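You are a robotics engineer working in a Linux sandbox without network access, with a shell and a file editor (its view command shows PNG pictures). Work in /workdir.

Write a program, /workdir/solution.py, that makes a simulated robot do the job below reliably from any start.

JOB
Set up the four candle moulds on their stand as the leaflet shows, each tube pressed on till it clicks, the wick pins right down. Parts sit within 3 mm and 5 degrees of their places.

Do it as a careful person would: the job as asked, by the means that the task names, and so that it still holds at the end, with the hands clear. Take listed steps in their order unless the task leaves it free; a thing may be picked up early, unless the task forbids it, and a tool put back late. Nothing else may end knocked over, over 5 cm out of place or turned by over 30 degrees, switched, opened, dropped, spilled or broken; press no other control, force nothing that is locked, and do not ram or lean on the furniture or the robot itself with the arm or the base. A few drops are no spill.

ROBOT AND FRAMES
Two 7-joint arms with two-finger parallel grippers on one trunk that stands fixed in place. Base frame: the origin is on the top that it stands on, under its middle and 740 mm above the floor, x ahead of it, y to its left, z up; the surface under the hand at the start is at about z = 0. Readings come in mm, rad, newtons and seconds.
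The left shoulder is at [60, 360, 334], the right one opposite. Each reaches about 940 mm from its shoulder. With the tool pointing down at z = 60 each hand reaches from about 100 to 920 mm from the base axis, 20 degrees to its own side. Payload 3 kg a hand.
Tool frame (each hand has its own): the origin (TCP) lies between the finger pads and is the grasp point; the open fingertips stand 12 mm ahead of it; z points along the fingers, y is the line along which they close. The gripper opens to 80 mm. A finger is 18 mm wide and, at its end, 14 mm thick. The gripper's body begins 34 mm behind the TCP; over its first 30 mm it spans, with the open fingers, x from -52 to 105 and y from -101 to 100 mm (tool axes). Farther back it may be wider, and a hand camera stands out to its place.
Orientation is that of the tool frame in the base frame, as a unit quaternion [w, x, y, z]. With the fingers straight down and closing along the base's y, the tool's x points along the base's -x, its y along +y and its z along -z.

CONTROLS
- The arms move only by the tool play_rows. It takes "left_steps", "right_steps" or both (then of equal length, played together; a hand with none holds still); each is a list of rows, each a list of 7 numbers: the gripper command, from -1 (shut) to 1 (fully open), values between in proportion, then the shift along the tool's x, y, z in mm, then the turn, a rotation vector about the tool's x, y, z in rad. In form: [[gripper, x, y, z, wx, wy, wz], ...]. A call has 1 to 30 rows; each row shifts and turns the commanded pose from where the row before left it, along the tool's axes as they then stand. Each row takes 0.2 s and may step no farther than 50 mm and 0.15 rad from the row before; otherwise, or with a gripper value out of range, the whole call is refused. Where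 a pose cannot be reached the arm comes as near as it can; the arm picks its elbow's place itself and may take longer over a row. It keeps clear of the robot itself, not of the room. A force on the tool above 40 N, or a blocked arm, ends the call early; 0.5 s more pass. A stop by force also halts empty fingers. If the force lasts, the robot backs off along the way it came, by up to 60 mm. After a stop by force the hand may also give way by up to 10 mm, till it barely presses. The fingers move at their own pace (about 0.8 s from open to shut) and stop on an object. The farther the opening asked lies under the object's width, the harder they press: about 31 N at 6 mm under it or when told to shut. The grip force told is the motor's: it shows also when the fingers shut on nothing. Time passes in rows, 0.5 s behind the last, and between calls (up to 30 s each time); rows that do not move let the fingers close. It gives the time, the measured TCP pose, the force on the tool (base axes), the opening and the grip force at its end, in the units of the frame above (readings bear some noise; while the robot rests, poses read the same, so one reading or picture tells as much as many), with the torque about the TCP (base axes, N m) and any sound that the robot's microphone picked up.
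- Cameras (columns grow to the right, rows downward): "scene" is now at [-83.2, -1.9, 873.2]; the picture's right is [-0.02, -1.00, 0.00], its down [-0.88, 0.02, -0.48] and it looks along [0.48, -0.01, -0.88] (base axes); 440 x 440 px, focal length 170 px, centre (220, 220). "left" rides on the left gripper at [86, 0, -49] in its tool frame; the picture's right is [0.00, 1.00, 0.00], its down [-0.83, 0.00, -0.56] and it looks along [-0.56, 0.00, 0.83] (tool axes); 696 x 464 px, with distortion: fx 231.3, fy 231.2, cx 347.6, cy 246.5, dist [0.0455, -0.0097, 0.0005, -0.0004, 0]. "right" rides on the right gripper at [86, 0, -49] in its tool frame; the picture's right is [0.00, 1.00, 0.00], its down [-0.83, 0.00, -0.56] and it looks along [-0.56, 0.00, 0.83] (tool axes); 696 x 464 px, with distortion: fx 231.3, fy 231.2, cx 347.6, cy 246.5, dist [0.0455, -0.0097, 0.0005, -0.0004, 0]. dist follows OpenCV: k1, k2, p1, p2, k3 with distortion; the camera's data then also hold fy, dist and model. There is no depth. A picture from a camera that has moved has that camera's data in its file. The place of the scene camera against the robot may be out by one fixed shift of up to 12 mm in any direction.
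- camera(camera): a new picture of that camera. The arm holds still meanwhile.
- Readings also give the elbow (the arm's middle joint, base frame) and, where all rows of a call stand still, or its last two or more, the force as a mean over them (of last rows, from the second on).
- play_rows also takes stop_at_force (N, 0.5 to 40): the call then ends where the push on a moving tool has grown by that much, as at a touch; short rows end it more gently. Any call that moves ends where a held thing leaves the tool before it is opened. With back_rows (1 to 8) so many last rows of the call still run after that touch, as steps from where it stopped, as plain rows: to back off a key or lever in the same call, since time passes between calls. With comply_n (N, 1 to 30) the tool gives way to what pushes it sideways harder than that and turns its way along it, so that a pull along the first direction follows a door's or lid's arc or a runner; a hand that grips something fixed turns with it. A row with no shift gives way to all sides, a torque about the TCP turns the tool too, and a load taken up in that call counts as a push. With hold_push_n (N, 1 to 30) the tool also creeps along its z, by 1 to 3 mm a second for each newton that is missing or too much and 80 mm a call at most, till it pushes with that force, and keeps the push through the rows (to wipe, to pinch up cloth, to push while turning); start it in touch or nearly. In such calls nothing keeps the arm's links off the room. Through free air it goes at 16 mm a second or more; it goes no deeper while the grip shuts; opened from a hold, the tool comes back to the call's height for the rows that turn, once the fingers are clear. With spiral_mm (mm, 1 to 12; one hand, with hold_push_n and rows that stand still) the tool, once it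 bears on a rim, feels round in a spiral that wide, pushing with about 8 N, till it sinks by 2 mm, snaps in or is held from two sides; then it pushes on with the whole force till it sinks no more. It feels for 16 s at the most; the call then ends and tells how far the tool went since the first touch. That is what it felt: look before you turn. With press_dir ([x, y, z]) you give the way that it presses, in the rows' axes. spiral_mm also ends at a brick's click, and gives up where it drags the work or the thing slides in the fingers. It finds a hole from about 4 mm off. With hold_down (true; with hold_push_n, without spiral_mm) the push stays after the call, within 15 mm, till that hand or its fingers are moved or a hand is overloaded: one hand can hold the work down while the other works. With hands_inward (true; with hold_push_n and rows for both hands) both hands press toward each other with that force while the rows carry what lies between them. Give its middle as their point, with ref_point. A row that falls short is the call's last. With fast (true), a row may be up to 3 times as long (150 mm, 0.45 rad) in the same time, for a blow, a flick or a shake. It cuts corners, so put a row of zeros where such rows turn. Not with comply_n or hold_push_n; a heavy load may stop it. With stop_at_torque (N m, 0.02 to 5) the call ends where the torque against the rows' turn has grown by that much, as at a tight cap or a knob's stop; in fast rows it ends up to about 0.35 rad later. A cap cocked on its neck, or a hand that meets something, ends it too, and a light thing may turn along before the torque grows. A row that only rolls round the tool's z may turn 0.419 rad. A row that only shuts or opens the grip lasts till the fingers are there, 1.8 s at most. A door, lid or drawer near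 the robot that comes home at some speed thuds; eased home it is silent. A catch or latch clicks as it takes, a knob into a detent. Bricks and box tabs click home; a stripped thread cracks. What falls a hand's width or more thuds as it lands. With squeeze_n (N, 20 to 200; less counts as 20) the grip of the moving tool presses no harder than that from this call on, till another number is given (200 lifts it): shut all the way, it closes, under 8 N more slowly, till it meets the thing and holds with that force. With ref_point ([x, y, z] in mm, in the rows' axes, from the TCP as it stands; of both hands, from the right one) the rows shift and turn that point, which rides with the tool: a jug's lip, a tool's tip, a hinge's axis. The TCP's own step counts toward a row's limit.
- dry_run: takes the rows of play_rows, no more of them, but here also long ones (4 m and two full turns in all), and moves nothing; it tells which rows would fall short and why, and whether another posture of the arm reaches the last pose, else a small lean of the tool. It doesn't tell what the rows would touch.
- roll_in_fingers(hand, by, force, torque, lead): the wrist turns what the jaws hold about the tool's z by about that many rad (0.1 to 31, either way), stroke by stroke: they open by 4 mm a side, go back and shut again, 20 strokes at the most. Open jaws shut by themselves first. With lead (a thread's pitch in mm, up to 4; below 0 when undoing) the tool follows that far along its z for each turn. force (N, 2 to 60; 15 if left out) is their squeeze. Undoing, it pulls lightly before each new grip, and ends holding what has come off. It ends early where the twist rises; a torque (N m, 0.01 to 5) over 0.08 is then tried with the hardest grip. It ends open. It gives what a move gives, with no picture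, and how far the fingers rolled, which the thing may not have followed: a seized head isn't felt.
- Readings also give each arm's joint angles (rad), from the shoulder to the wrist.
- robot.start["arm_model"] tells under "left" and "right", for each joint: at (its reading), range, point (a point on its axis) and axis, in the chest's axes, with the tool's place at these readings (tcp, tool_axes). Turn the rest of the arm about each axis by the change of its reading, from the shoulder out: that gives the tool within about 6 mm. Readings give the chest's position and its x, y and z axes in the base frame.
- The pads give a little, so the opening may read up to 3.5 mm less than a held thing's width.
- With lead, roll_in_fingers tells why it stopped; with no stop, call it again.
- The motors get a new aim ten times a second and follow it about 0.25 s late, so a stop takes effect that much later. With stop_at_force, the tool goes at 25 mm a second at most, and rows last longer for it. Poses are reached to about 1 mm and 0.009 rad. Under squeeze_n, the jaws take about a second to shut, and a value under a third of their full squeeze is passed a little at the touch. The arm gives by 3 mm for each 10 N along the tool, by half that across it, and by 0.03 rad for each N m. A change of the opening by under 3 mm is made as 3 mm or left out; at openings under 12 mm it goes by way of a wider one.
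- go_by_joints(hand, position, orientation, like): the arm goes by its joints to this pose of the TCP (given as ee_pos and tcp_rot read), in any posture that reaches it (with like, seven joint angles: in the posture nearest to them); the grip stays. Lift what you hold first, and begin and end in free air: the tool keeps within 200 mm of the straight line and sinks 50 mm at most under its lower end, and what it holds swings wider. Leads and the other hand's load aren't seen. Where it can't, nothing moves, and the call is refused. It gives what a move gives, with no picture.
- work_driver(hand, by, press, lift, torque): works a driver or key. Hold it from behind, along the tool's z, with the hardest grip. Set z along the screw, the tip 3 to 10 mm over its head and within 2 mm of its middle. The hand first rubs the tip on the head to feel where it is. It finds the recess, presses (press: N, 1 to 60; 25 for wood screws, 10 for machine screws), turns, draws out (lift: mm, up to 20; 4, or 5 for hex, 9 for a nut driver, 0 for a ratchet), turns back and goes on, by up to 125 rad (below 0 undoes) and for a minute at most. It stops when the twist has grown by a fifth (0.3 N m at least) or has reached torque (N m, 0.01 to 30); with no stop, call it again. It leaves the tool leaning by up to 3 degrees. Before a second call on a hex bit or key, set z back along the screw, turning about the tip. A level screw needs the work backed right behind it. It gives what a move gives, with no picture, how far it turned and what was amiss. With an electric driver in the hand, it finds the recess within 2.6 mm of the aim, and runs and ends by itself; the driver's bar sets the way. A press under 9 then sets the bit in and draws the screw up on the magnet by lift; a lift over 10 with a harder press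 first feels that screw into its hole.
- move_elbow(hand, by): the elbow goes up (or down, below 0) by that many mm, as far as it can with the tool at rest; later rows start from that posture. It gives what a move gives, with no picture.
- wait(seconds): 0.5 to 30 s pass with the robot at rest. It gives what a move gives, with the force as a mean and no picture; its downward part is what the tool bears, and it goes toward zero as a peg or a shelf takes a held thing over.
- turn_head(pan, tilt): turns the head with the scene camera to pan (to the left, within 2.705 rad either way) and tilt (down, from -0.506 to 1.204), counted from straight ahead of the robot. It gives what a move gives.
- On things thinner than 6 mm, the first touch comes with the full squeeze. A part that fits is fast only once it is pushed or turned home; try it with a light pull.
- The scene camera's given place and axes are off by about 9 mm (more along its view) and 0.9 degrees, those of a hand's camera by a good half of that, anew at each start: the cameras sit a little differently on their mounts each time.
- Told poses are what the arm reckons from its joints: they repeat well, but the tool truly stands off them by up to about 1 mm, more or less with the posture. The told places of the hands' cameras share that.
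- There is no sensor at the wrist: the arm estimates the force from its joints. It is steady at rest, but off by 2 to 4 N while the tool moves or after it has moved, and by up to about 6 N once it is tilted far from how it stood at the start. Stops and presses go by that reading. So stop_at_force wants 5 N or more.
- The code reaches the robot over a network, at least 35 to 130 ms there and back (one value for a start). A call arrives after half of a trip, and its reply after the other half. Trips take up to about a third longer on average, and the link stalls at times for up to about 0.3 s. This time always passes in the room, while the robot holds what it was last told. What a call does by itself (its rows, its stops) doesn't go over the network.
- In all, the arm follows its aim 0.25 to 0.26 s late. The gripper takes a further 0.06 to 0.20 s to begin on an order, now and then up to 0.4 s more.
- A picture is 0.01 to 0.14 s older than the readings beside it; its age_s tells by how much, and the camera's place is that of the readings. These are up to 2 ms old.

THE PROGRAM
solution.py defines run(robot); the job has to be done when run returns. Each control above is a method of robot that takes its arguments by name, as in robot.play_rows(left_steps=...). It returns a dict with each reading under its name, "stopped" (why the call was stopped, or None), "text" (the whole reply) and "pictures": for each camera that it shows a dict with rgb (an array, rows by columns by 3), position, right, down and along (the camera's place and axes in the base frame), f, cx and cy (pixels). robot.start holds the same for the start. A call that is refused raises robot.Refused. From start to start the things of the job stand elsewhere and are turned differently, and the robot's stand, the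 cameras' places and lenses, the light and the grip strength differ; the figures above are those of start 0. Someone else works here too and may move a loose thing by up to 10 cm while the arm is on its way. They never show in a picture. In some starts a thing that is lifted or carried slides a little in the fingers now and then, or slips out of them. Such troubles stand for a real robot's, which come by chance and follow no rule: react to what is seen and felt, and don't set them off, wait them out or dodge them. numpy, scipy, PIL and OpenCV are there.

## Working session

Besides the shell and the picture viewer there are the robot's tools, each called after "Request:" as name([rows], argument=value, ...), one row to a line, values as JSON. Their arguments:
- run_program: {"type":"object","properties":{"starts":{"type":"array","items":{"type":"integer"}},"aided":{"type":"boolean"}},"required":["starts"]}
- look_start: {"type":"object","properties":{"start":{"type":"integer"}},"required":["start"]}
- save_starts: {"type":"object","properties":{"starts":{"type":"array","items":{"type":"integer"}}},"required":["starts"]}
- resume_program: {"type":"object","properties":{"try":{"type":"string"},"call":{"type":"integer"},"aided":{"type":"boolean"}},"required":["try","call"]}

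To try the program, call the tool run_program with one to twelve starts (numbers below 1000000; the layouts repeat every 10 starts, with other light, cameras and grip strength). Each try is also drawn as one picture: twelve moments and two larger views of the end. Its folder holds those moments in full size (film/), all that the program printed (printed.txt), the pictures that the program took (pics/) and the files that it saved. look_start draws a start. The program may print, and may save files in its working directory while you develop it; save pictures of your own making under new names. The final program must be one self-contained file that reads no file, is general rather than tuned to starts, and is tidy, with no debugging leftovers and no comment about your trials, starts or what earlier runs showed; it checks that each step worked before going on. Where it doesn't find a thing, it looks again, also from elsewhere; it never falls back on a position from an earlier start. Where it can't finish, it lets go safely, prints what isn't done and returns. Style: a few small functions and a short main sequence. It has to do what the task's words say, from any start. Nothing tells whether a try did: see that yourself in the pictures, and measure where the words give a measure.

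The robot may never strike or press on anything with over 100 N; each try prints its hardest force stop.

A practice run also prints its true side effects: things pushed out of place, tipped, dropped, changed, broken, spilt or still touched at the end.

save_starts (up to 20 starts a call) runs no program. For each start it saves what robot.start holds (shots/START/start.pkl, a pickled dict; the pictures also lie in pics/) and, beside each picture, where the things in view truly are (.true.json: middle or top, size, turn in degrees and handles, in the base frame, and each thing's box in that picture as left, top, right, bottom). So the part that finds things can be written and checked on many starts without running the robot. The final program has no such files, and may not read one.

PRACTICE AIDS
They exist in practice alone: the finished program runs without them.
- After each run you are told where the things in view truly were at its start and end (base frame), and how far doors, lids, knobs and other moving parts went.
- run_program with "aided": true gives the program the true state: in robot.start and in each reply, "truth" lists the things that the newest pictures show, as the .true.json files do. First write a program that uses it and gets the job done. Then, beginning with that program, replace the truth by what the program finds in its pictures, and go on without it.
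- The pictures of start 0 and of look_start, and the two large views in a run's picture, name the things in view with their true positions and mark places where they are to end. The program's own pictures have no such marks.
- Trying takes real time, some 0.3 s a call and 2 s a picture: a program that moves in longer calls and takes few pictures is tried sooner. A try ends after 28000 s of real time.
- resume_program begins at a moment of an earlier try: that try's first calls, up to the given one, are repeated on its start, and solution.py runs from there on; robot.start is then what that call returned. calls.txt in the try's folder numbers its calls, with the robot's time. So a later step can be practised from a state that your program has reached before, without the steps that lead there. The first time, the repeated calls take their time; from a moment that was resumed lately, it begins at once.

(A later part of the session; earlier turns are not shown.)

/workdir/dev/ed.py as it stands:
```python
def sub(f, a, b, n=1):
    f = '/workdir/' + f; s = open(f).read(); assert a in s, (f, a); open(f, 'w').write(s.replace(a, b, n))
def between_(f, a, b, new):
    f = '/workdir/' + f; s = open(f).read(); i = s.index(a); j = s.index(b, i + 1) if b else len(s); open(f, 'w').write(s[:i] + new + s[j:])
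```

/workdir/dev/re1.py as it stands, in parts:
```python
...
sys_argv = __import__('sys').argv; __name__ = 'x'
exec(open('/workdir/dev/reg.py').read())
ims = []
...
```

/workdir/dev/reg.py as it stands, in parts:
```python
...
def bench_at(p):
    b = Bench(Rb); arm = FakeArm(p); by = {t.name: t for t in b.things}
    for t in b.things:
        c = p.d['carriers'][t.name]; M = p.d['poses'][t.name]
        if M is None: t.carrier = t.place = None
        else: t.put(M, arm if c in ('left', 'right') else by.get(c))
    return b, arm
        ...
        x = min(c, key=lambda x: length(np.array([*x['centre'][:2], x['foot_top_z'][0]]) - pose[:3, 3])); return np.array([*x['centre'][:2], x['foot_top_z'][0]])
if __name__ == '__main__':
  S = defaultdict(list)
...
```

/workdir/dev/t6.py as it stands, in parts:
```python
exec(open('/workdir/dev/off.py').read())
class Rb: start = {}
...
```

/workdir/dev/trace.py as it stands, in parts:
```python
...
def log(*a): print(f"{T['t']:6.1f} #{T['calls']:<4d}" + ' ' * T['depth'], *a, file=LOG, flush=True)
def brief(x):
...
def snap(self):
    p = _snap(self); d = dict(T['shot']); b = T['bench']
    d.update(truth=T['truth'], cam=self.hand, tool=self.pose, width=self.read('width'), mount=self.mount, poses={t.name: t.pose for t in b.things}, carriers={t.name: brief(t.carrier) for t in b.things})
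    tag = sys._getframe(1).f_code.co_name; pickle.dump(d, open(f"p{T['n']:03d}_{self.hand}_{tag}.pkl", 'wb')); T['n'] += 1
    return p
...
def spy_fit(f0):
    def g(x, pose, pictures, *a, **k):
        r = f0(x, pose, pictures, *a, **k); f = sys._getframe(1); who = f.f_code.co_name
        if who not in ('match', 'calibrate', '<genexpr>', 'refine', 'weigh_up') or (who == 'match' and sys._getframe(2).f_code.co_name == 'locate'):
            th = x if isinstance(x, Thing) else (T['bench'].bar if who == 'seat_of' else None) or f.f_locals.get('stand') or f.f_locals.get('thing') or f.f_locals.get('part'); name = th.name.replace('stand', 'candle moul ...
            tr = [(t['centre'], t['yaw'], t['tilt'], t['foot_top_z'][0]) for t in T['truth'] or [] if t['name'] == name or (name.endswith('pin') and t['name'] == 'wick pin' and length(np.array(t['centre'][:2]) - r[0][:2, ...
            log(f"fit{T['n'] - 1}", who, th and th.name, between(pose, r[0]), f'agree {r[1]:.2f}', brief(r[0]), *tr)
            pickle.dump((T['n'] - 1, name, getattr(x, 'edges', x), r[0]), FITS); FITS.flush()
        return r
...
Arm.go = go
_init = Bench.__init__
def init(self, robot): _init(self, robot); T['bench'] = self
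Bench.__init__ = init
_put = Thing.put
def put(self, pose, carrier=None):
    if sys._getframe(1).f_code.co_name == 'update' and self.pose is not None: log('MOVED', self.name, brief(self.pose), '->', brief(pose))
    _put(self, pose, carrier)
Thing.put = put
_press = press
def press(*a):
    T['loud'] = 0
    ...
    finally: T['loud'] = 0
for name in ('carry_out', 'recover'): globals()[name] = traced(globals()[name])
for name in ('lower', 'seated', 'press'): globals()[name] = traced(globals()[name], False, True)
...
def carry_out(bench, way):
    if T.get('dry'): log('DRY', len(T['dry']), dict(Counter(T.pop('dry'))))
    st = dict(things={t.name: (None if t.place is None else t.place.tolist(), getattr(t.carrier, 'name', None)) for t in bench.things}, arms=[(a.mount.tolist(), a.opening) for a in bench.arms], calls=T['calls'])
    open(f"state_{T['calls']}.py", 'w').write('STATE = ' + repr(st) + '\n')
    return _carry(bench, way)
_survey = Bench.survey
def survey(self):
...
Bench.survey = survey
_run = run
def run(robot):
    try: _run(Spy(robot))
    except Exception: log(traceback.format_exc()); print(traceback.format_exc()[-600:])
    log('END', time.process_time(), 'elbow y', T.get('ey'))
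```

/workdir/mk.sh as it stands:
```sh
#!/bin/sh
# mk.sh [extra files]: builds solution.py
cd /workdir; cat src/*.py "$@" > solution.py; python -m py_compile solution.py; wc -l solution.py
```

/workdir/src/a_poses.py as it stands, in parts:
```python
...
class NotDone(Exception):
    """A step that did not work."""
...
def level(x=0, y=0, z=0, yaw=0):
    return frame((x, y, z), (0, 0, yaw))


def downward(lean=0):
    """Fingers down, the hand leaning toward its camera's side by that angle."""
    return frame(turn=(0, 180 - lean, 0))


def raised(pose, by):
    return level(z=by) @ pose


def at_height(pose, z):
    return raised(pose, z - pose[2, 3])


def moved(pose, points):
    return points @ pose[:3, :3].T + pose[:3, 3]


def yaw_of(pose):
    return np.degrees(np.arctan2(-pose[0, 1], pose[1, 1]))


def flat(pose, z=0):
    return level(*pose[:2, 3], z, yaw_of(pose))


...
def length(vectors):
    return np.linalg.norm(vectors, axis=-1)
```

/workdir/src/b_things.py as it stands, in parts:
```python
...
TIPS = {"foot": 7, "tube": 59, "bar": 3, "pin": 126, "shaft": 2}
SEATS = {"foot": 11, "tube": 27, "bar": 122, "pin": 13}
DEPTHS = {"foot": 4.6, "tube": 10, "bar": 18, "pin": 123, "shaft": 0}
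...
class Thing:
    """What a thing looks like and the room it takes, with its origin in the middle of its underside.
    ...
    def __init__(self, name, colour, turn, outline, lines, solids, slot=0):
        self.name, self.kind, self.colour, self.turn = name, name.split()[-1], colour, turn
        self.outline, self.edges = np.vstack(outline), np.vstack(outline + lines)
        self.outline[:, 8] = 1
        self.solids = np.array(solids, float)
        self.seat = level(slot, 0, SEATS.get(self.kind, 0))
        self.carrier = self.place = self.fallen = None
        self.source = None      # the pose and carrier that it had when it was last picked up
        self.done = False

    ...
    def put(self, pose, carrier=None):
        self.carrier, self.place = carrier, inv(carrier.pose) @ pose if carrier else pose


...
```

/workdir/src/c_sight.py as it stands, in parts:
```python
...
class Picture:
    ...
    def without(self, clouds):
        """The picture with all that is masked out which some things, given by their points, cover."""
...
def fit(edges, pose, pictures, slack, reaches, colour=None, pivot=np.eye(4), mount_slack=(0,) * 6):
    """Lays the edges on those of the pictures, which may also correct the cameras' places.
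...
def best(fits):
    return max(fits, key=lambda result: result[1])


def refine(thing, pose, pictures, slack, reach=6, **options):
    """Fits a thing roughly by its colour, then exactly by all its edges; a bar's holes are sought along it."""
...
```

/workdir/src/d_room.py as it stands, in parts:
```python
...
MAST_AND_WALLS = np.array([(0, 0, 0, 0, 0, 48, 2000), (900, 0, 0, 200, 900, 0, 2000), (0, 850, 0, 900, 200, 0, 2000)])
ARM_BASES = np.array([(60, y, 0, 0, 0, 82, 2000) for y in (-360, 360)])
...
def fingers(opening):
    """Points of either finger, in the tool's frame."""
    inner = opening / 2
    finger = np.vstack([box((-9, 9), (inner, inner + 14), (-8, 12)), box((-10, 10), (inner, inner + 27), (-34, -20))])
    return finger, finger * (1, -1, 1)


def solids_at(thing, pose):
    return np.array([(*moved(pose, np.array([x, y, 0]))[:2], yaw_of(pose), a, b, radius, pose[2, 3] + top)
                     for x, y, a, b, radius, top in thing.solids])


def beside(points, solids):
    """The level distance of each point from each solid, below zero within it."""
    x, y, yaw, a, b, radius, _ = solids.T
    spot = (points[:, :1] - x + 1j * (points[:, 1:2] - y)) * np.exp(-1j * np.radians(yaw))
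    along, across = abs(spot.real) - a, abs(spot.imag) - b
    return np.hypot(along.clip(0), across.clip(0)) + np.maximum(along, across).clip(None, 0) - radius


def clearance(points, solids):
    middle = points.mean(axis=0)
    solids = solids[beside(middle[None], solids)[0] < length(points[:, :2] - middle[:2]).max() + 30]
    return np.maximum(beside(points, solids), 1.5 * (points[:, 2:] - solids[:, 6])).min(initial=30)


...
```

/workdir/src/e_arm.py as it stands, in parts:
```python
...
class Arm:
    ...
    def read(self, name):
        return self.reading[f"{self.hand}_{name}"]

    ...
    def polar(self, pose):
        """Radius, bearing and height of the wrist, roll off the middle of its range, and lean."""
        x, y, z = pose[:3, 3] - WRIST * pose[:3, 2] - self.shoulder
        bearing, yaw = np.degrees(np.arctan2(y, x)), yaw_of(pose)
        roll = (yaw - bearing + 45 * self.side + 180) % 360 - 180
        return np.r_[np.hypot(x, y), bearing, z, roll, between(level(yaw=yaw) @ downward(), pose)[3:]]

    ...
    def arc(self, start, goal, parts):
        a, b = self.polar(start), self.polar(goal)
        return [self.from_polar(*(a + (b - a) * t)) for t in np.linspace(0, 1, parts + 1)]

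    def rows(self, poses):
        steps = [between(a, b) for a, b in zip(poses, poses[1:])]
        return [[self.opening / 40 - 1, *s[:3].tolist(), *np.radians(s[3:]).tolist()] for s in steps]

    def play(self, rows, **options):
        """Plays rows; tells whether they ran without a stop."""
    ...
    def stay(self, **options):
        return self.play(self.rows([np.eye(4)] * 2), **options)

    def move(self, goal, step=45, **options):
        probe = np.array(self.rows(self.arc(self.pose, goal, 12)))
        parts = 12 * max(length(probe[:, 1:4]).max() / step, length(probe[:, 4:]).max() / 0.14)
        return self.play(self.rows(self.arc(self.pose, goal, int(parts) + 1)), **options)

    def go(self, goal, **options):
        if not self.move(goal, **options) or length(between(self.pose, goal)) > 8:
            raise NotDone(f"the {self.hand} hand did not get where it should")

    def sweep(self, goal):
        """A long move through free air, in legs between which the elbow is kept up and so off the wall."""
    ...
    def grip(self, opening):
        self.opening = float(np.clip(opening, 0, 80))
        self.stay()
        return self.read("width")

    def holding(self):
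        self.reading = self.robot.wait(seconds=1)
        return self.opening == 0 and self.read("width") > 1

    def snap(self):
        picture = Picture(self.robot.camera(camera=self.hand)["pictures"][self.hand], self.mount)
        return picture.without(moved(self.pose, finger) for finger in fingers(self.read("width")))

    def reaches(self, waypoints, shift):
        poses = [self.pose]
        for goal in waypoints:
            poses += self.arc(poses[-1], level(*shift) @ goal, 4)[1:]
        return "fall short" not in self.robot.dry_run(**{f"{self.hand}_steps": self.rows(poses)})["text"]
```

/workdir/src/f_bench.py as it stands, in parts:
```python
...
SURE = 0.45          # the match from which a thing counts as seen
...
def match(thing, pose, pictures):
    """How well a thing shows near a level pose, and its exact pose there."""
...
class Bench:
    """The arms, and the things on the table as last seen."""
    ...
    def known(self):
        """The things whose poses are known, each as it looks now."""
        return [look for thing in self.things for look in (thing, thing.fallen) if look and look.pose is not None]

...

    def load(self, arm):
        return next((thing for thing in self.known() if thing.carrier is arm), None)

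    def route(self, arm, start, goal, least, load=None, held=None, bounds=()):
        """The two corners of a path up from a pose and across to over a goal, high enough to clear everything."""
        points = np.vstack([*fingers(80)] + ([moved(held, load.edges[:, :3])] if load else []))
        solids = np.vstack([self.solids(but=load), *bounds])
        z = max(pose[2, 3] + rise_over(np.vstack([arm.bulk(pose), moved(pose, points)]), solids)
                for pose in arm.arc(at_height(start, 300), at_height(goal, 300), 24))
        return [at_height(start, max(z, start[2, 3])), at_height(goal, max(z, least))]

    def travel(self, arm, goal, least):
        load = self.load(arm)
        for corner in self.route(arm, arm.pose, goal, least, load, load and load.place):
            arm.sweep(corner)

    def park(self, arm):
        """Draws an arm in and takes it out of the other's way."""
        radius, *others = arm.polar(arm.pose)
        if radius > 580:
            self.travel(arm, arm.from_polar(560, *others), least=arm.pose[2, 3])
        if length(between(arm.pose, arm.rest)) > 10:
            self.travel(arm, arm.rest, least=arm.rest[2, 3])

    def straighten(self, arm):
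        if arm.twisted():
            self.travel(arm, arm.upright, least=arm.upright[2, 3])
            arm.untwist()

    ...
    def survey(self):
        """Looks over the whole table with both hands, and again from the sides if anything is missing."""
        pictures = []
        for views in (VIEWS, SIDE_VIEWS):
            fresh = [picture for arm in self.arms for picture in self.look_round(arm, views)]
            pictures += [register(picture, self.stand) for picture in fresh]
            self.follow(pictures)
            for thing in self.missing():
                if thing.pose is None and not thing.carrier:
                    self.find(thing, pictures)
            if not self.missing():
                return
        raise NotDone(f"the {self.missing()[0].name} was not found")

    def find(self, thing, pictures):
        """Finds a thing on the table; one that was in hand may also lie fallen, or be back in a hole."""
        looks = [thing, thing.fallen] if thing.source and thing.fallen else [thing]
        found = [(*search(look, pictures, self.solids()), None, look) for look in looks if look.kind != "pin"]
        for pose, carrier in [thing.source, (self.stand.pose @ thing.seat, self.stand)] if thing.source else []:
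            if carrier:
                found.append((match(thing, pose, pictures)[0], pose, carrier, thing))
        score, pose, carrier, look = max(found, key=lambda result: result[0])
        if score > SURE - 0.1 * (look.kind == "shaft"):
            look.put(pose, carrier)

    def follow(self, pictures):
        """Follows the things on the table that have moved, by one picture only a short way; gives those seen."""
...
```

```bash
cd /workdir && python - <<'E'
import sys; sys.path.insert(0,'dev')
from ed import *
sub('src/f_bench.py','if thing.pose is None and not thing.carrier:','if not thing.carrier:')
E
cat > src/g_plan.py <<'E'
# ---------------------------------------------------------------- choosing a grasp

PLAY = 14            # how much wider than a part the fingers open
LEANS = (-45, -30, -20, -10, 0, 10, 20, 30, 45)
# A grasp with the part's poses at its start and its end, and whether that end is only a stop on the way.
Way = namedtuple("Way", "cost grasp start goal aside")


class Grasp:
    """One arm's hold on a part: the tool's pose on it, the part's width there, and what speaks against it."""

    def __init__(self, arm, part, yaw=0, shift=0, lean=0):
        tip = moved(downward(lean), fingers(0)[0])[:, 2].min()
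        self.arm, self.part, self.key = arm, part, (arm, part, yaw, shift, lean)
        self.tool = level(shift, 0, TIPS[part.kind] - tip, yaw) @ downward(lean)
        points = moved(inv(level(shift, yaw=yaw)), part.edges[:, :3])
        self.width = np.ptp(points[abs(points[:, 0]) < 30, 1])
        self.cost = 0.3 * abs(lean) + 0.0025 * shift ** 2 + min(abs(yaw), 20)

    def postures(self, pose, solids):
        """The best few of the part's like poses in which the hand has room: cost, wrist roll and pose."""
        found = []
        for like in (pose @ level(yaw=turn) for turn in range(0, 360, self.part.turn)):
            tool = like @ self.tool
            ease = min(self.arm.ease(at_height(tool, z)) for z in (tool[2, 3], 125, 300))
            if ease > 0:
                bulk = self.arm.bulk(tool)
                room = min(clearance(bulk, np.vstack([solids, solids_at(self.part, like)])), bulk[:, 2].min())
                gap = clearance(moved(tool, np.vstack(fingers(self.width + PLAY))), solids)
                if room > 4 and gap > 2:
                    found.append((120 / room + 50 / gap + 200 / (ease + 10), self.arm.polar(tool)[3], like))
        return sorted(found, key=lambda posture: posture[0])[:4]


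def grasps(arms, part, rough=False):
    """Rough grasps, askew on the part, will do to lay it aside."""
    askew = {60: (-15, 15), 90: (-15, 15), 180: (-15, 15, 90)}.get(part.turn, ())
    yaws = (0, *askew) if rough and part.kind != "bar" else (0,)
    shifts = {"bar": range(-160, 161, 20), "shaft": (-40, -55, -70)}.get(part.kind, (0,))
    return [Grasp(arm, part, *numbers) for arm in arms for numbers in itertools.product(yaws, shifts, LEANS)]


def holds(candidates, pose, solids):
    return {grasp: postures for grasp in candidates if (postures := grasp.postures(pose, solids))}


def ways(takes, goal, solids, aside=False):
    """The ways from some holds to a goal in one grasp, the best first."""
    found = [Way(grasp.cost + take + give + 0.02 * abs(new_roll - roll), grasp, start, end, aside)
             for grasp, gives in holds(takes, goal, solids).items()
             for (take, roll, start), (give, new_roll, end) in itertools.product(takes[grasp], gives)]
    return sorted(found, key=lambda way: way.cost)


def detours(bench, part, takes, solids, later):
    """Ways from some holds to free spots on the table, from which the part can go to its seat later."""
    finals = holds(grasps(bench.arms, part), bench.stand.pose @ part.seat, later)
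    spots = [level(x, y, 0, yaw) for x in range(120, 540, 40) for y in range(-440, 441, 40)
             for yaw in range(0, part.turn, 45)]
    found = []
    for spot in sorted(spots, key=lambda spot: length(spot[:2, 3] - part.pose[:2, 3])):
        if takes and len(found) < 30 and beside(moved(spot, part.edges[:, :3]), solids).min() > 20:
            onward = ways(finals, spot, later)
            if onward:
                found += [way._replace(cost=way.cost + onward[0].cost) for way in ways(takes, spot, solids, True)[:2]]
    return found


def look_height(part):
    return 200 + TIPS[part.kind] / 2


def first_possible(bench, candidates, margin):
    """The best way whose path is clear and, by some margin, within its arm's reach."""
    tried = Counter()
    for way in sorted(candidates, key=lambda way: way.cost + 15 * bench.failures[way.grasp.key]):
        arm, part, tool = way.grasp.arm, way.grasp.part, way.grasp.tool
        tried[way.grasp, way.start.tobytes()] += 1
        if tried[way.grasp, way.start.tobytes()] > 2 or len(tried) > 40:
            continue
        bench.park(bench.other(arm))
        take, give = way.start @ tool, way.goal @ tool
        path = [*bench.route(arm, arm.pose, take, look_height(part), bounds=MAST_AND_WALLS), take,
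                *bench.route(arm, take, give, give[2, 3] + DEPTHS[part.kind] + 20, part, inv(tool), MAST_AND_WALLS),
                give]
        if max(pose[2, 3] for pose in path) < 450 and all(arm.reaches(path, margin, side) for side in (-1, 1)):
            return way
    return None


def plan(bench, part, coming=(), held=None):
    """A way to a part's seat, or aside if that is hard, given that some parts are to be set before it."""
    solids = np.vstack([bench.solids(but=part), MAST_AND_WALLS, ARM_BASES])
    later = np.vstack([solids, *(solids_at(other, bench.stand.pose @ other.seat) for other in coming)])
    in_hand = held and {held: [(0, 0, part.pose)]}
    direct = ways(in_hand or holds(grasps(bench.arms, part), part.pose, later), bench.stand.pose @ part.seat, later)
    way = first_possible(bench, [way for way in direct if way.cost < 50], 8)
    if not way and part.kind != "pin":
        takes = in_hand or holds(grasps(bench.arms, part, rough=True), part.pose, solids)
        direct += detours(bench, part, takes, solids, later)
    return way or first_possible(bench, direct, 8) or first_possible(bench, direct, 0)


def meeting(arm, fallen):
    """The grasp with which an arm takes a fallen part from the other hand, and its tool's pose for that."""
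    roll = 0 if fallen.kind == "shaft" else -fallen.cross / 2
    return Grasp(arm, fallen.part, fallen.cross), level(360, 0, 400, -90 * arm.side) @ downward(90) @ level(yaw=roll)


def plan_pick_up(bench, fallen):
    """A way on which one hand holds a fallen part out to the other."""
    solids = np.vstack([bench.solids(but=fallen), MAST_AND_WALLS, ARM_BASES])
    found = []
    for grasp, postures in holds(grasps(bench.arms, fallen), fallen.pose, solids).items():
        second, tool = meeting(bench.other(grasp.arm), fallen)
        goal = tool @ inv(second.tool) @ inv(fallen.lie)
        if grasp.tool[2, 2] < -0.9:
            found += [Way(grasp.cost + cost, grasp, start, goal, True) for cost, _, start in postures]
    return first_possible(bench, found, 0)


E
cat > src/h_moves.py <<'E'
# ---------------------------------------------------------------- handling

HOVER = 40           # the height over a grasp from which the hand takes its last look
TOUCH, FIRM = 8, 34  # N


def locate(bench, thing, picture):
    """Takes a close look at a thing on the table, and follows what else has moved."""
    if thing not in bench.follow([picture]):
        raise NotDone(f"the {thing.name} was not seen")
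    thing.put(match(thing, thing.pose, [picture])[1])


def locate_stand(bench, picture):
    """Takes a close look at the stand, past the parts on it."""
    stand = bench.stand
    picture = picture.without(part.points[part.edges[:, 2] < 30] for part in bench.parts if part.carrier is stand)
    pose, agreement = fit(stand.edges, flat(stand.pose), [picture], (2, 2, 1, 0.15, 0.15, 1), (5, 3, 2))
    if agreement < SURE:
        raise NotDone("the stand was not seen")
    stand.put(pose)


def shut(grasp):
    arm, part = grasp.arm, grasp.part
    if not max(1, 0.8 * grasp.width - 3) < arm.grip(0) < grasp.width + 4:
        raise NotDone(f"the {part.name} was not gripped")
    part.put(arm.pose @ inv(grasp.tool), arm)


def take(bench, way):
    """Picks a part up, unless things have moved since the way was planned; tells whether it did."""
    arm, part, tool = way.grasp.arm, way.grasp.part, way.grasp.tool
    planned, like = bench.solids(), inv(part.pose) @ way.start
    arm.grip(way.grasp.width + PLAY)
    bench.travel(arm, way.start @ tool, least=look_height(part))
    for _ in range(2):
        if part.carrier is not bench.stand:
            locate(bench, part.carrier or part, arm.snap())
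        if length((bench.solids() - planned)[:, :2]).max() > 6:
            return False
        arm.go(raised(part.pose @ like @ tool, HOVER))
    part.source = part.pose @ like, part.carrier
    arm.go(part.pose @ like @ tool, stop_at_force=10)
    shut(way.grasp)
    arm.go(raised(arm.pose, 45 if part.kind == "pin" else 20), step=10)
    return True


def hand_over(bench, way):
    """Passes a fallen part to the other hand, which then holds it upright; gives that hand's grasp."""
    giver, fallen = way.grasp.arm, way.grasp.part
    grasp, tool = meeting(bench.other(giver), fallen)
    taker, offer = grasp.arm, way.goal @ way.grasp.tool
    bench.travel(giver, offer, least=offer[2, 3])
    taker.grip(grasp.width + PLAY)
    taker.sweep(tool @ level(z=-HOVER))
    taker.go(tool, stop_at_force=10)
    shut(grasp)
    fallen.put(None)
    giver.grip(way.grasp.width + PLAY)
    giver.go(offer @ level(z=-2 * HOVER))
    for arm in giver, taker:
        bench.park(arm)
    return grasp


def weigh_up(part, picture):
    """Sees how a part sits in the fingers, in which it may have slid or tipped."""
    tool, poses = inv(part.place), [raised(part.pose, slide) for slide in (0, -4, -8, 4)]
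    if part.kind == "pin":
        tip, rest = part.edges[part.edges[:, 2] == 0], part.edges[part.edges[:, 2] > 0]
        pose, _ = best(fit(rest, pose, [picture], (0.2, 1, 3, 1, 0, 0), (5, 3, 2), pivot=tool) for pose in poses)
        pose, _ = fit(tip, pose, [picture], (0, 0, 0, 0, 10, 0), (14, 5, 2), pivot=tool)
    else:
        pose, _ = best(refine(part, pose, [picture], (2, 1, 1, 0.5, 2, 1.5), 12, pivot=tool) for pose in poses)
    part.put(pose, part.carrier)


def seat_of(bench, part, picture):
    """The part's seat as a close picture shows it; a pin's is found by the holes of the bar."""
    if part.kind == "pin":
        picture = picture.without(pin.points[pin.edges[:, 2] > 120] for pin in bench.pins if pin.carrier is bench.stand)
        bar, _ = fit(bench.bar.edges, flat(bench.bar.pose, SEATS["bar"]), [picture], (1, 2, 0, 0, 0, 0.5), (4, 3, 2))
        seat = bar @ inv(bench.bar.seat) @ part.seat
    else:
        locate_stand(bench, picture)
        seat = bench.stand.pose @ part.seat
    return flat(seat, seat[2, 3])


def aim(bench, part, like):
    """The tool's pose at which the part in its fingers is in its seat."""
    picture = part.carrier.snap()
    weigh_up(part, picture)
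    return seat_of(bench, part, picture.without([part.points])) @ like @ inv(part.place)


def lower(arm, goal):
    """Goes down till it touches; tells how far above the goal that is."""
    arm.move(raised(goal, -7), step=5, stop_at_force=TOUCH)
    return arm.pose[2, 3] - goal[2, 3]


def feel(arm):
    """Feels round for the opening, pushing lightly downward."""
    arm.stay(hold_push_n=TOUCH, spiral_mm=4, press_dir=(-arm.pose[2, :3]).tolist())


def press(arm):
    """Presses down harder and harder till it clicks; tells whether it did."""
    for _ in range(16):
        if arm.clicked or arm.read("force")[2] > FIRM:
            break
        arm.play(arm.rows([arm.pose, raised(arm.pose, -1.5)]))
    arm.play(arm.rows([arm.pose, raised(arm.pose, 0.3 * max(arm.read("force")[2] - 3, 0))]))
    return arm.clicked


def insert(bench, way):
    """Carries the part in hand to the stand and lets it down into its seat; a pin may slide the last of the way."""
    arm, part = way.grasp.arm, way.grasp.part
    depth, like = DEPTHS[part.kind], inv(bench.stand.pose @ part.seat) @ way.goal
    nearly, goal = 18 if part.kind == "pin" else min(depth - 2, 6), way.goal @ inv(part.place)
    # A bar would hide the stand, and a pin's tip shows best against the plain wood between two holes.
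    aside = {"bar": (0, 90, 0), "pin": (-36 * np.sign(part.seat[0, 3]), 0, 0)}.get(part.kind, (0, 0, 0))
    lookout = level(*bench.stand.pose[:3, :3] @ aside)
    bench.travel(arm, lookout @ goal, least=goal[2, 3] + depth + 22)
    for _ in range(4):
        goal = aim(bench, part, like)
        arm.go(lookout @ raised(goal, depth + 12))
        goal = aim(bench, part, like)
        arm.go(raised(goal, depth + 12))
        arm.clicked = False
        if lower(arm, goal) > nearly and part.kind != "pin":
            feel(arm)
            lower(arm, at_height(arm.pose, goal[2, 3]))
        if arm.pose[2, 3] - goal[2, 3] < nearly and (part.kind != "tube" or press(arm)):
            return
        arm.go(at_height(arm.pose, goal[2, 3] + depth + 22), step=20)
        arm.go(lookout @ arm.pose)
    raise NotDone(f"the {part.name} did not go in")


def set_down(bench, part, pose):
    arm = part.carrier
    bench.travel(arm, pose @ inv(part.place), least=pose[2, 3] + TIPS[part.kind] + 75)
    weigh_up(part, arm.snap())
    arm.go(raised(pose @ inv(part.place), 50 if part.kind == "pin" else 15))
    if lower(arm, pose @ inv(part.place)) > 6:
        raise NotDone(f"the {part.name} could not be set down")


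def release(grasp, pose, carrier=None):
    """Opens the fingers, which leaves the part at that pose, and goes up."""
    grasp.arm.grip(grasp.width + PLAY)
    grasp.part.put(pose, carrier)
    grasp.arm.go(raised(grasp.arm.pose, HOVER + 10))


def seated(bench, part, picture):
    """Whether a part shows in its seat; if it is stuck higher up, that is noted as its pose."""
    seat = seat_of(bench, part, picture)
    edges = part.edges[part.edges[:, 2] > (120 if part.kind == "pin" else 5)]
    slack = (0.5, 0.5, 3, 0, 0, 0) if part.kind == "pin" else (1, 1, 3, 1, 1, 2)
    for height in 0, 5, 10, 15:
        pose, agreement = fit(edges, raised(seat, height), [picture], slack, (6, 3, 2))
        if agreement > SURE:
            if length(moved(pose, edges[:, :3]) - moved(seat, edges[:, :3])).max() < 4:
                return True
            part.put(flat(pose, pose[2, 3]), bench.stand)
            return False
    raise NotDone(f"the {part.name} does not show in its seat")


def deliver(bench, way):
    """Takes the part in hand to the end of its way and leaves it there."""
    part = way.grasp.part
    if way.aside:
        set_down(bench, part, way.goal)
        release(way.grasp, flat(part.pose))
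    else:
        insert(bench, way)
        release(way.grasp, bench.stand.pose @ part.seat, bench.stand)
        part.done = part.kind == "tube" or seated(bench, part, way.grasp.arm.snap())


def let_go(bench, arm):
    """Puts what a hand still holds back where it was, or else down where it is, then opens and lifts the hand."""
    part = bench.load(arm)
    if part and arm.holding():
        with suppress(NotDone):
            set_down(bench, part, part.source[0])
        with suppress(NotDone):
            lower(arm, raised(arm.pose, -part.points[:, 2].min()))
    if part:
        part.put(None)
    arm.grip(arm.read("width") + PLAY)
    arm.move(at_height(arm.pose, max(arm.pose[2, 3], 320)))


E
cat > src/z_main.py <<'E'
# ---------------------------------------------------------------- the job

def choose(bench, parts, coming):
    """A way for the first of the parts that has one."""
    for part in parts:
        way = plan(bench, part, coming) if part.pose is not None else plan_pick_up(bench, part.fallen)
        if way:
            return way
    raise NotDone(f"there is no way to move the {parts[0].name}")


def carry_out(bench, way):
    if take(bench, way):
        if isinstance(way.grasp.part, Fallen):
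            grasp = hand_over(bench, way)
            way = plan(bench, grasp.part, held=grasp)
            if not way:
                raise NotDone(f"there is no way on for the {grasp.part.name}")
        deliver(bench, way)


def work(bench, parts, coming=()):
    """Moves the parts to their seats, in any order; if others are coming first, only out of their way."""
    for _ in range(3 * len(parts) + 3):
        left = [part for part in parts if not part.done]
        if not left:
            return
        for arm in bench.arms:
            bench.straighten(arm)
        way = choose(bench, left, coming)
        if coming and not way.aside:
            return
        bench.failures[way.grasp.key] += 1
        carry_out(bench, way)
        bench.failures[way.grasp.key] -= 1
    raise NotDone(f"the {left[0].name} does not get to its seat")


def withdraw(bench):
    """Lets go and parks both arms; a part that is on the stand but not done has to be found anew."""
    for arm in bench.arms:
        let_go(bench, arm)
    for arm in bench.arms:
        bench.park(arm)
    for part in bench.parts:
        if part.carrier is bench.stand and not part.done:
            part.put(None)


def set_up(bench):
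    withdraw(bench)
    bench.survey()
    work(bench, bench.feet)
    work(bench, [bench.bar], coming=bench.tubes)
    work(bench, bench.tubes)
    work(bench, [bench.bar])
    work(bench, bench.pins)


def run(robot):
    bench = Bench(robot)
    for _ in range(6):
        try:
            set_up(bench)
            break
        except (NotDone, robot.Refused) as trouble:
            print(f"Trouble: {trouble}.")
    with suppress(NotDone, robot.Refused):
        withdraw(bench)
    left = [part.name for part in bench.parts if not part.done]
    print(f"Not set up: {', '.join(left)}." if left else "All four moulds are set up.")
E
python - <<'E'
import sys; sys.path.insert(0,'/workdir/dev')
from ed import *
sub('src/f_bench.py','''    def load(self, arm):''','''    def other(self, arm):
        return self.arms[arm is self.arms[0]]

    def load(self, arm):''')
between_('src/e_arm.py','    def reaches(',None,'''    def reaches(self, waypoints, margin, side):
        """Whether the arm can follow a path that is shifted by a margin backward and to one side."""
        poses = [self.pose]
        for goal in waypoints:
            poses += self.arc(poses[-1], level(-margin, margin * side) @ goal, 4)[1:]
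        return "fall short" not in self.robot.dry_run(**{f"{self.hand}_steps": self.rows(poses)})["text"]


''')
E
cat dev/t6.py
```

```text
exec(open('/workdir/dev/off.py').read())
class Rb: start = {}
B = pickle.load(open('dev/layouts.pkl', 'rb'))
def desc(w):
    G = w.grasp; g = between(downward(), level(yaw=-yaw_of(G.tool)) @ G.tool)
    return f'{G.part.name[:3]}{G.part.kind[0]} {G.arm.hand[0]} {w.cost:.0f} l{-g[4]:.0f}' + (f' s{G.tool[0,3]:.0f}' if G.part.kind == 'bar' else '') + (f' ASIDE y{yaw_of(G.tool):.0f} {w.goal[:2,3]} {yaw_of(w.goal):.0f}' if w.aside else '')
Arm.pose = property(lambda s: s.rest); Arm.reaches = lambda *a: True
for s in map(int, sys.argv[1:]):
    b = Bench(Rb); t0 = time.time()
    for t in b.things[:-4]: t.put(B[s][t.name])
    out = []
    for part in b.feet + [None] + b.tubes + [b.bar] + b.pins:
        if part is None:
            w = plan(b, b.bar, b.tubes)
            if w and w.aside: out.append(desc(w)); b.bar.put(w.goal)
            continue
        for _ in range(3):
            w = plan(b, part); out.append(desc(w) if w else f'**{part.name} none**')
            if not w or not w.aside: break
            part.put(w.goal)
        part.put(b.stand.pose @ part.seat, b.stand)
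    print(s, ' | '.join(out), round(time.time() - t0))
```

```bash
cd /workdir && python - <<'E'
import sys; sys.path.insert(0,'dev')
from ed import *
sub('src/b_things.py','self.source = None      # the pose and carrier that it had when it was last picked up','self.source = None      # itself as it stood when it was last picked up')
sub('src/h_moves.py','''    if thing not in bench.follow([picture]):
''','''    if thing not in bench.follow([picture]):
        if thing is not bench.block:
            thing.put(None)
''')
sub('src/h_moves.py','max(1, 0.8 * grasp.width - 3) <','0.7 * grasp.width - 2 <')
sub('src/h_moves.py','''    part.source = part.pose @ like, part.carrier
    arm.go(part.pose @ like @ tool, stop_at_force=10)
''','''    part.place = part.place @ like
    part.source = copy.copy(part)
    part.put(None)
    arm.go(part.source.pose @ tool, stop_at_force=10)
''')
between_('src/h_moves.py','def set_down(','def release(','''def set_down(bench, part, pose):
    """Lowers the part in hand to a pose on the table or, feeling its way from higher up, in a hole."""
    arm = part.carrier
    bench.travel(arm, pose @ inv(part.place), least=TIPS[part.kind] + 60)
    weigh_up(part, arm.snap())
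    goal = pose @ inv(part.place)
    arm.go(raised(goal, 15) if pose[2, 3] < 1 else at_height(goal, arm.pose[2, 3]))
    if lower(arm, goal) > 6:
        raise NotDone(f"the {part.name} could not be set down")


''')
sub('src/h_moves.py','''    raise NotDone(f"the {part.name} does not show''','''    part.put(None)
    raise NotDone(f"the {part.name} does not show''')
between_('src/h_moves.py','    if part and arm.holding():','    if part:\n','''    try:
        if part and arm.holding():
            set_down(bench, part, part.source.pose)
    except NotDone:
        if arm.holding():
            lower(arm, raised(arm.pose, -part.points[:, 2].min()))
''')
between_('src/f_bench.py','        for pose, carrier in [thing.source','        score, pose, carrier, look','''        homes = [(self.stand.pose @ thing.seat, self.stand), (thing.source.pose, thing.source.carrier)] if thing.source else []
        found += [(match(thing, pose, pictures)[0], pose, carrier, thing) for pose, carrier in homes if carrier]
''')
sub('src/z_main.py','''        bench.failures[way.grasp.key] += 1
        carry_out(bench, way)
        bench.failures[way.grasp.key] -= 1
''','''        try:
            carry_out(bench, way)
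        except NotDone:
            bench.failures[way.grasp.key] += 1
            raise
''')
between_('src/z_main.py','def withdraw(','def set_up(','''def withdraw(bench):
    for arm in bench.arms:
        let_go(bench, arm)
    for arm in bench.arms:
        bench.park(arm)


''')
# tracer
sub('dev/trace.py',"""    if sys._getframe(1).f_code.co_name == 'update' and self.pose is not None: log('MOVED', self.name, brief(self.pose), '->', brief(pose))""","""    who = sys._getframe(1).f_code.co_name
    if who == 'follow': log('MOVED', self.name, brief(self.pose), '->', brief(pose), f"{sys._getframe(1).f_locals['better']:.2f}")
    if who == 'find': log('FOUND', self.name, brief(pose), brief(carrier), [(f'{s:.2f}', l.name[:5], brief(c)) for s, _, c, l in sys._getframe(1).f_locals['found']])""")
sub('dev/trace.py',"('carry_out', 'recover')","('carry_out', 'withdraw', 'hand_over', 'deliver')")
between_('dev/trace.py','_init = Bench.__init__','_put = Thing.put','''_init = Bench.__init__
def init(self, robot):
    _init(self, robot); T['bench'] = self
    st = globals().get('STATE')
    if st is None: return
    by = {t.name: t for t in self.things}; T['calls'] = st['calls']
    for k, (place, c) in st['things'].items(): by[k].place, by[k].carrier = None if place is None else np.array(place), by.get(c); by[k].done = c == 'stand'
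    for a, (m, o) in zip(self.arms, st['arms']): a.mount, a.opening = np.array(m), o
Bench.__init__ = init
''')
between_('dev/trace.py','_survey = Bench.survey','_run = run','''_survey, _withdraw = Bench.survey, withdraw
def survey(self):
    if globals().pop('STATE', None) is None: _survey(self)
Bench.survey = survey
def withdraw(bench):
    if 'STATE' not in globals(): _withdraw(bench)
''')
sub('dev/trace.py',"if who not in ('match', 'calibrate',","if who not in ('match', 'register', 'calibrate',")
sub('dev/trace.py',"poses={t.name: t.pose for t in b.things}, carriers={t.name: brief(t.carrier) for t in b.things})","poses={t.name: t.pose for t in b.things + b.known()}, carriers={t.name: brief(t.carrier) for t in b.things + b.known()})")
sub('dev/t6.py',"Arm.reaches = lambda *a: True","Arm.reaches = lambda *a: True; Bench.park = lambda *a: 0")
E
grep -h "left the tool" runs/0[12]*/log.txt | cut -c1-200 | head -5; grep -h "grip .* 0 =>" runs/020_start104/log.txt | awk '{print $NF}' | tr '\n' ' '; ./mk.sh dev/trace.py; (for s in "0 1 2" "3 4 5" "6 7" "8 9"; do python dev/t6.py $s > /tmp/t6_${s// /}.txt 2>&1 & done; wait); cat /tmp/t6_*.txt | cut -c1-420; nproc
```

```text
 367.3 #245   ~ [360.5, 280.2, 129.4] [0.7, 0.2, -1.9] 0.6 stopped in row 2 (left hand): the held thing left the tool
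 160.7 #135   ~ [348.5, 364.6, 40.6] [0.4, 0.2, -3.0] 15.8 stopped in row 3 (left hand): the held thing left the tool
 446.2 #375   ~ [156.5, 81.2, 132.9] [-1.8, 0.2, 0.5] 0.0 stopped in row 3 (right hand): the held thing left the tool
 370.1 #302   ~ [393.3, -209.6, 101.1] [1.3, 1.0, -0.8] 5.1 stopped in row 5 (left hand): the held thing left the tool
 168.2 #119   ~ [297.6, 291.6, 176.2] [-0.8, -0.3, -1.5] 0.0 stopped in row 3 (right hand): the held thing left the tool
49.00 43.60 45.40 55.10 39.20 25.90 47.20 41.80 43.90 37.40 25.90 14.80 15.10 15.10 15.10 1295 solution.py
0 rouf r 41 l-30 | squf r 40 l10 | hexf l 26 l-10 | ovaf l 47 l20 | wicb r 55 l-0 s-20 ASIDE y-0 [200. 200.] 45 | rout l 35 l20 | squt r 21 l-10 | hext l 18 l-0 | ovat l 33 l10 | wicb r 27 l-0 s-40 | roup l 28 l-0 | squp l 26 l-0 | hexp l 26 l-0 | ovap l 26 l-0 57
1 rouf l 32 l-10 | squf r 24 l-0 | hexf l 24 l-10 | ovaf l 100 l-45 ASIDE y-0 [440. -40.] 180 | ovaf l 49 l20 | rout l 35 l20 | squt r 15 l-0 | hext l 17 l-0 | ovat r 23 l-10 | wicb r 30 l-10 s40 | roup l 29 l-0 | squp l 26 l-0 | hexp l 25 l-0 | ovap l 25 l-0 23
2 rouf r 29 l10 | squf r 28 l10 | hexf l 25 l-10 | ovaf r 104 l10 ASIDE y90 [320. 360.] 45 | ovaf l 51 l20 | rout l 26 l-20 | squt r 22 l-10 | hext l 19 l-0 | ovat r 23 l-10 | wicb r 36 l-30 s20 | roup r 26 l-0 | squp l 26 l-0 | hexp l 25 l-0 | ovap l 25 l-0 23
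3 rouf r 26 l10 | squf r 58 l-0 ASIDE y-15 [360. 240.] 90 | squf r 17 l-0 | hexf l 31 l-0 | ovaf r 81 l-0 ASIDE y-0 [320. 320.] 45 | ovaf l 52 l20 | wicb r 78 l-10 s-60 ASIDE y-0 [160. -40.] 90 | rout l 25 l-20 | squt r 23 l-10 | hext l 20 l-10 | ovat r 25 l-0 | wicb l 34 l-30 s20 | roup l 28 l-0 | squp l 25 l-0 | hexp l 24 l-0 | ovap l 25 l-0 70
4 rouf r 27 l-10 | squf r 43 l20 | hexf l 30 l10 | ovaf r 114 l30 ASIDE y90 [360. 320.] 45 | ovaf l 47 l20 | wicb l 83 l-0 s-80 ASIDE y-0 [440.  80.] -90 | rout l 37 l30 | squt r 15 l-0 | hext l 18 l-0 | ovat r 23 l-0 | wicb r 31 l-0 s40 | roup l 31 l-10 | squp l 27 l-0 | hexp l 26 l-0 | ovap l 25 l-0 46
5 rouf r 30 l-10 | squf r 47 l10 | hexf l 28 l-20 | ovaf r 104 l-30 ASIDE y90 [360.   0.] -90 | ovaf l 52 l20 | wicb r 88 l-10 s80 ASIDE y-0 [280. 440.] -90 | rout l 25 l-10 | squt r 16 l-0 | hext l 28 l-10 | ovat l 21 l10 | wicb r 29 l10 s-40 | roup r 26 l-0 | squp l 28 l-0 | hexp l 26 l-0 | ovap l 26 l-0 33
6 rouf r 28 l10 | squf r 27 l10 | hexf r 28 l-0 | ovaf r 62 l20 | wicb l 123 l-10 s-140 ASIDE y-0 [400.  80.] -90 | rout l 39 l20 | squt r 16 l-0 | hext l 27 l-20 | ovat r 28 l-10 | wicb r 37 l-20 s60 | roup l 28 l-0 | squp l 26 l-0 | hexp l 26 l-0 | ovap l 27 l-0 75
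7 rouf r 37 l10 | squf r 60 l-0 ASIDE y15 [320. 280.] 135 | squf r 20 l-0 | hexf l 29 l-0 | ovaf l 105 l-30 ASIDE y90 [360. 440.] -90 | ovaf l 46 l20 | rout l 33 l-20 | squt r 22 l-10 | hext l 23 l10 | ovat l 35 l10 | wicb r 31 l-0 s60 | roup r 24 l-0 | squp l 25 l-0 | hexp l 25 l-0 | ovap l 25 l-0 26
8 rouf r 27 l10 | squf r 22 l-0 | hexf l 30 l-0 | ovaf r 120 l20 ASIDE y90 [400. 160.] 45 | ovaf l 47 l20 | rout l 27 l-20 | squt l 21 l-10 | hext l 22 l-0 | ovat l 36 l10 | wicb l 60 l-20 s-100 | roup l 31 l-10 | squp l 26 l-0 | hexp l 25 l-0 | ovap l 25 l-0 117
9 rouf r 26 l10 | squf r 29 l10 | hexf l 21 l-10 | ovaf r 70 l-0 ASIDE y-0 [360. 280.] -135 | ovaf l 47 l20 | rout l 29 l-20 | squt l 21 l-10 | hext l 18 l-0 | ovat r 52 l-30 | wicb l 46 l-0 s-80 | roup l 28 l-0 | squp l 26 l-0 | hexp l 25 l-0 | ovap l 25 l-0 12
2
```

```bash
cd /workdir && grep -n "LOSS\|carry_out\|recover" runs/020_start100/log.txt | cut -c1-170 | head -8; ls runs/020_start100/state_*; head -3 runs/020_start100/calls.txt | cut -c1-200; sed -n 125,135p runs/020_start100/calls.txt | cut -c1-150
```

```text
2:  81.3 #67   carry_out  <round foot left cost 39 lean 10 shift 0 askew -0 [466.3 179.   20.4]@-70.4 -> [317.5 142.5  31.4]@137.4>
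17: 138.0 #96   carry_out  <square foot right cost 41 lean 10 shift 0 askew -0 [296.7 292.5  20.4]@-83.9 -> [320.   69.6  31.4]@92.4>
22: 153.8 #108  carry_out  <square foot right cost 40 lean 10 shift 0 askew -0 [297.6 291.3  20.4]@-84.2 -> [320.   69.6  31.4]@92.4>
27: 168.2 #119   LOSS 2.6 s after grip at [297.7, 291.7, 20.6] truth [('square foot', [287.0, 269.0, 13.0], 180)]
30: 169.7 #120  RAISED in carry_out NotDone('a part slipped out of the right hand')
31: 169.7 #120  recover 
36: 251.8 #184  carry_out  <square foot right cost 60 lean -0 shift 0 askew -15 [286.5 271.   19. ]@84.7 -> [320. 280.  19.]@120.0 ASIDE>
42: 271.3 #196  carry_out  <square foot right cost 24 lean -0 shift 0 askew -0 [341.7 267.7  19. ]@99.0 -> [320.   69.6  30. ]@92.4>
runs/020_start100/state_108.py
runs/020_start100/state_184.py
runs/020_start100/state_196.py
runs/020_start100/state_202.py
runs/020_start100/state_229.py
runs/020_start100/state_255.py
runs/020_start100/state_285.py
runs/020_start100/state_318.py
runs/020_start100/state_355.py
runs/020_start100/state_476.py
runs/020_start100/state_604.py
runs/020_start100/state_67.py
runs/020_start100/state_730.py
runs/020_start100/state_96.py
1 1.0 s play_rows
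2 1.8 s play_rows
3 2.8 s play_rows
125 176.8 s play_rows
126 179.2 s play_rows
127 181.6 s play_rows
128 184.0 s play_rows
129 184.8 s play_rows
130 186.3 s play_rows
131 187.8 s play_rows
132 189.0 s move_elbow
133 190.7 s play_rows
134 190.8 s camera
135 191.7 s play_rows
```

```bash
cd /workdir && python - <<'E'
import sys; sys.path.insert(0,'dev')
from ed import *
sub('dev/trace.py',"a.mount, a.opening = np.array(m), o\n","""a.mount, a.opening = np.array(m), o
    for k in globals().get('LOST', ()): by[k].source = copy.copy(by[k]); by[k].put(None); globals().pop('STATE', None)
""")
sub('dev/trace.py',"    if T.get('dry'): log","    if any(p.done and p.name == globals().get('STOP') for p in bench.parts): raise SystemExit\n    if T.get('dry'): log")
sub('dev/trace.py',"    except Exception: log(","    except SystemExit: pass\n    except Exception: log(")
E
echo "LOST=['square foot']; STOP='square foot'" > /tmp/x.py; ./mk.sh dev/trace.py runs/020_start100/state_108.py /tmp/x.py
```

```text
1300 solution.py
```

Request:
resume_program(try="020_start100", call=120, aided=true)

```text
start 100: the program ran to its end; ended at 711 s after 431 calls; force stops 0; side effects: none; picture: runs/021_start100/film.png
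truly, at the start (base frame, mm): candle mould stand middle [322.0, 34.0, 70.0], turned -88.0 degrees; round foot middle [466.0, 178.0, 13.0], turned -63.0 degrees; square foot middle [297.0, 291.0, 13.0], turned -84.0 degrees; hexagonal foot middle [345.0, 366.0, 13.0], turned -77.0 degrees; oval foot middle [412.0, 369.0, 13.0], turned -86.0 degrees; wick bar middle [203.0, 129.0, 7.0], turned -95.0 degrees; wick pin middle [564.0, 365.0, 77.0], turned -122.0 degrees; wick pin middle [543.0, 331.0, 77.0], turned -122.0 degrees; wick pin middle [522.0, 296.0, 77.0], turned -122.0 degrees; wick pin middle [501.0, 262.0, 77.0], turned -122.0 degrees; round tube middle [192.0, -282.0, 40.0], turned -105.0 degrees; square tube middle [365.0, -338.0, 40.0], turned -111.0 degrees; hexagonal tube middle [227.0, -177.0, 40.0], turned -87.0 degrees; oval tube middle [246.0, -287.0, 40.0], turned -84.0 degrees; leaflet middle [552.0, -106.0, 133.0], turned -89.0 degrees; pin block middle [531.0, 313.0, 25.0], turned -122.0 degrees
truly, at the end (base frame, mm): candle mould stand middle [322.0, 34.0, 70.0], turned -88.0 degrees; round foot middle [318.0, 141.0, 24.0], turned 145.0 degrees; square foot middle [287.0, 269.0, 13.0], turned 100.0 degrees; hexagonal foot middle [323.0, -2.0, 24.0], turned -148.0 degrees; oval foot middle [326.0, -73.0, 24.0], turned -88.0 degrees; wick bar middle [203.0, 129.0, 7.0], turned -95.0 degrees; wick pin middle [564.0, 365.0, 77.0], turned -122.0 degrees; wick pin middle [543.0, 331.0, 77.0], turned -122.0 degrees; wick pin middle [522.0, 296.0, 77.0], turned -122.0 degrees; wick pin middle [501.0, 262.0, 77.0], turned -122.0 degrees; round tube middle [192.0, -282.0, 40.0], turned -105.0 degrees; square tube middle [365.0, -338.0,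 40.0], turned -111.0 degrees; hexagonal tube middle [227.0, -177.0, 40.0], turned -87.0 degrees; oval tube middle [246.0, -287.0, 40.0], turned -84.0 degrees; pin block middle [531.0, 313.0, 25.0], turned -122.0 degrees; square candle middle [660.0, -510.0, 41.0], turned -70.0 degrees
Trouble: there is no way to move the square foot.
Trouble: there is no way to move the square foot.
Trouble: there is no way to move the square foot.
Trouble: there is no way to move the square foot.
Trouble: there is no way to move the square foot.
Trouble: there is no way to move the square foot.
Not set up: wick bar, square foot, round tube, square tube, hexagonal tube, oval tube, round mould's pin, square mould's pin, hexagonal mould's pin, oval mould's pin.
```

```bash
cd /workdir && grep -v "fit[0-9]" runs/021_start100/log.txt | cut -c1-200 | head -24; cat > /tmp/a.py <<'E'
exec(open('/workdir/dev/reg.py').read().split("if __name__")[0])
p=load(sorted(glob.glob('runs/021_start100/p*.pkl'))[-1]); b,_=bench_at(p)
f=b.feet[1].fallen; f.put(p.d['poses'][f.name]); print(f.pose[:3,3],yaw_of(f.pose))
solids = np.vstack([b.solids(but=f), MAST_AND_WALLS, ARM_BASES])
for g,ps in holds(grasps(b.arms,f),f.pose,solids).items(): print(g.arm.hand,g.key[2:],[round(x[0]) for x in ps], g.tool[2,2])
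for arm in b.arms:
  for F in (f,b.feet[2].fallen,b.pins[0].fallen):
    s,tool=meeting(b.other(arm),F); offer=tool@inv(s.tool)@inv(F.lie)@Grasp(arm,F,0,-40*(F.kind=='shaft')).tool
    print(arm.hand,F.name,'taker',s.arm.polar(tool),f'{s.arm.ease(tool):.0f}','giver',offer[:3,3],offer[:3,2],offer[:3,0],arm.polar(offer),f'{arm.ease(offer):.0f}')
E
python /tmp/a.py
```

```text
   0.0 #108  withdraw 
 170.9 #109   grip left 77.80 => 77.80
 172.7 #111   grip right 14.00 => 14.00
 187.1 #119  survey 
 257.0 #175   MOVED square tube [ 351.4 -324.2    0. ]@105.8 -> [ 365.3 -337.6    0. ]@68.8 0.89
 257.0 #175   FOUND overturned square foot [285.9 268.8   0. ]@99.7 None [('0.63', 'squar', 'None'), ('0.78', 'overt', 'None'), ('0.15', 'squar', 'stand')]
 257.0 #177  carry_out  <hexagonal foot left cost 26 lean -10 shift 0 askew -0 [344.5 367.7  20.4]@-16.9 -> [323.1  -2.4  31.3]@-87.6>
 262.1 #178   grip left 60.00 => 59.80
 268.6 #185   MOVED hexagonal foot [344.8 366.6   0. ]@42.0 -> [352.3 413.4   0. ]@176.0 0.65
 268.6 #187  carry_out  <hexagonal foot left cost 24 lean -10 shift 0 askew -0 [351.3 412.5  20.4]@-19.1 -> [323.1  -2.4  31.3]@-87.6>
 270.2 #188   grip left 60.00 => 59.80
 279.9 #196   grip left 0 => 45.60
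 281.0 #197   deliver  <hexagonal foot left cost 24 lean -10 shift 0 askew -0 [351.3 412.5  20.4]@-19.1 -> [323.1  -2.4  31.3]@-87.6>
 292.7 #206     ~ [322.7, -2.4, 34.8] [0.4, 0.1, -1.0] 45.4 stopped in row 5 (left hand): touch
 292.7 #206    lower => 0.36
 293.7 #207    grip left 60.00 => 60.40
 294.6 #209    seated => True
 294.6 #211  carry_out  <oval foot left cost 33 lean 20 shift 0 askew -0 [411.9 370.7  21.4]@-85.3 -> [326.4 -74.5  32.1]@-87.6>
 296.3 #212   grip left 53.85 => 53.40
 308.6 #222   grip left 0 => 39.20
 309.8 #223   deliver  <oval foot left cost 33 lean 20 shift 0 askew -0 [411.9 370.7  21.4]@-85.3 -> [326.4 -74.5  32.1]@-87.6>
 320.7 #232     ~ [325.6, -74.7, 32.0] [0.3, -2.8, -2.2] 39.2 stopped in row 5 (left hand): touch
 320.7 #232    lower => -0.12
 321.9 #233    grip left 53.85 => 54.20
[285.88 268.8    0.  ] 99.74846530239743
left overturned square foot taker [335.41  26.57  66.    18.43  35.18 -84.92 -35.18] 53 giver [360.  12. 400.] [-0. -1.  0.] [ 0.71 -0.    0.71] [330.22 -24.7   66.   159.7  -35.18  84.92 -35.18] 1
left overturned hexagonal foot taker [335.41  26.57  66.    18.43  23.51 -87.75 -23.51] 53 giver [360.  12. 400.] [-0. -1.  0.] [ 0.5  -0.    0.87] [330.22 -24.7   66.   159.7  -23.51  87.75 -23.51] 1
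left fallen pin's shaft taker [335.41  26.57  66.    18.43  -0.   -90.    -0.  ] 53 giver [360.    45.55 407.81] [ 0.    0.05 -1.  ] [0.   1.   0.05] [441.54 -47.2  283.6    2.2   -0.     2.6   -0.  ] 240
right overturned square foot taker [335.41 -26.57  66.   -18.43  35.18 -84.92 -35.18] 53 giver [360. -12. 400.] [0. 1. 0.] [-0.71  0.    0.71] [ 330.22   24.7    66.   -159.7   -35.18   84.92  -35.18] 1
right overturned hexagonal foot taker [335.41 -26.57  66.   -18.43  23.51 -87.75 -23.51] 53 giver [360. -12. 400.] [-0.  1.  0.] [-0.5  -0.    0.87] [ 330.22   24.7    66.   -159.7   -23.51   87.75  -23.51] 1
right fallen pin's shaft taker [335.41 -26.57  66.   -18.43   0.   -90.     0.  ] 53 giver [360.   -45.55 407.81] [-0.   -0.05 -1.  ] [ 0.   -1.    0.05] [441.54  47.2  283.6   -2.2   -0.     2.6    0.  ] 240
```

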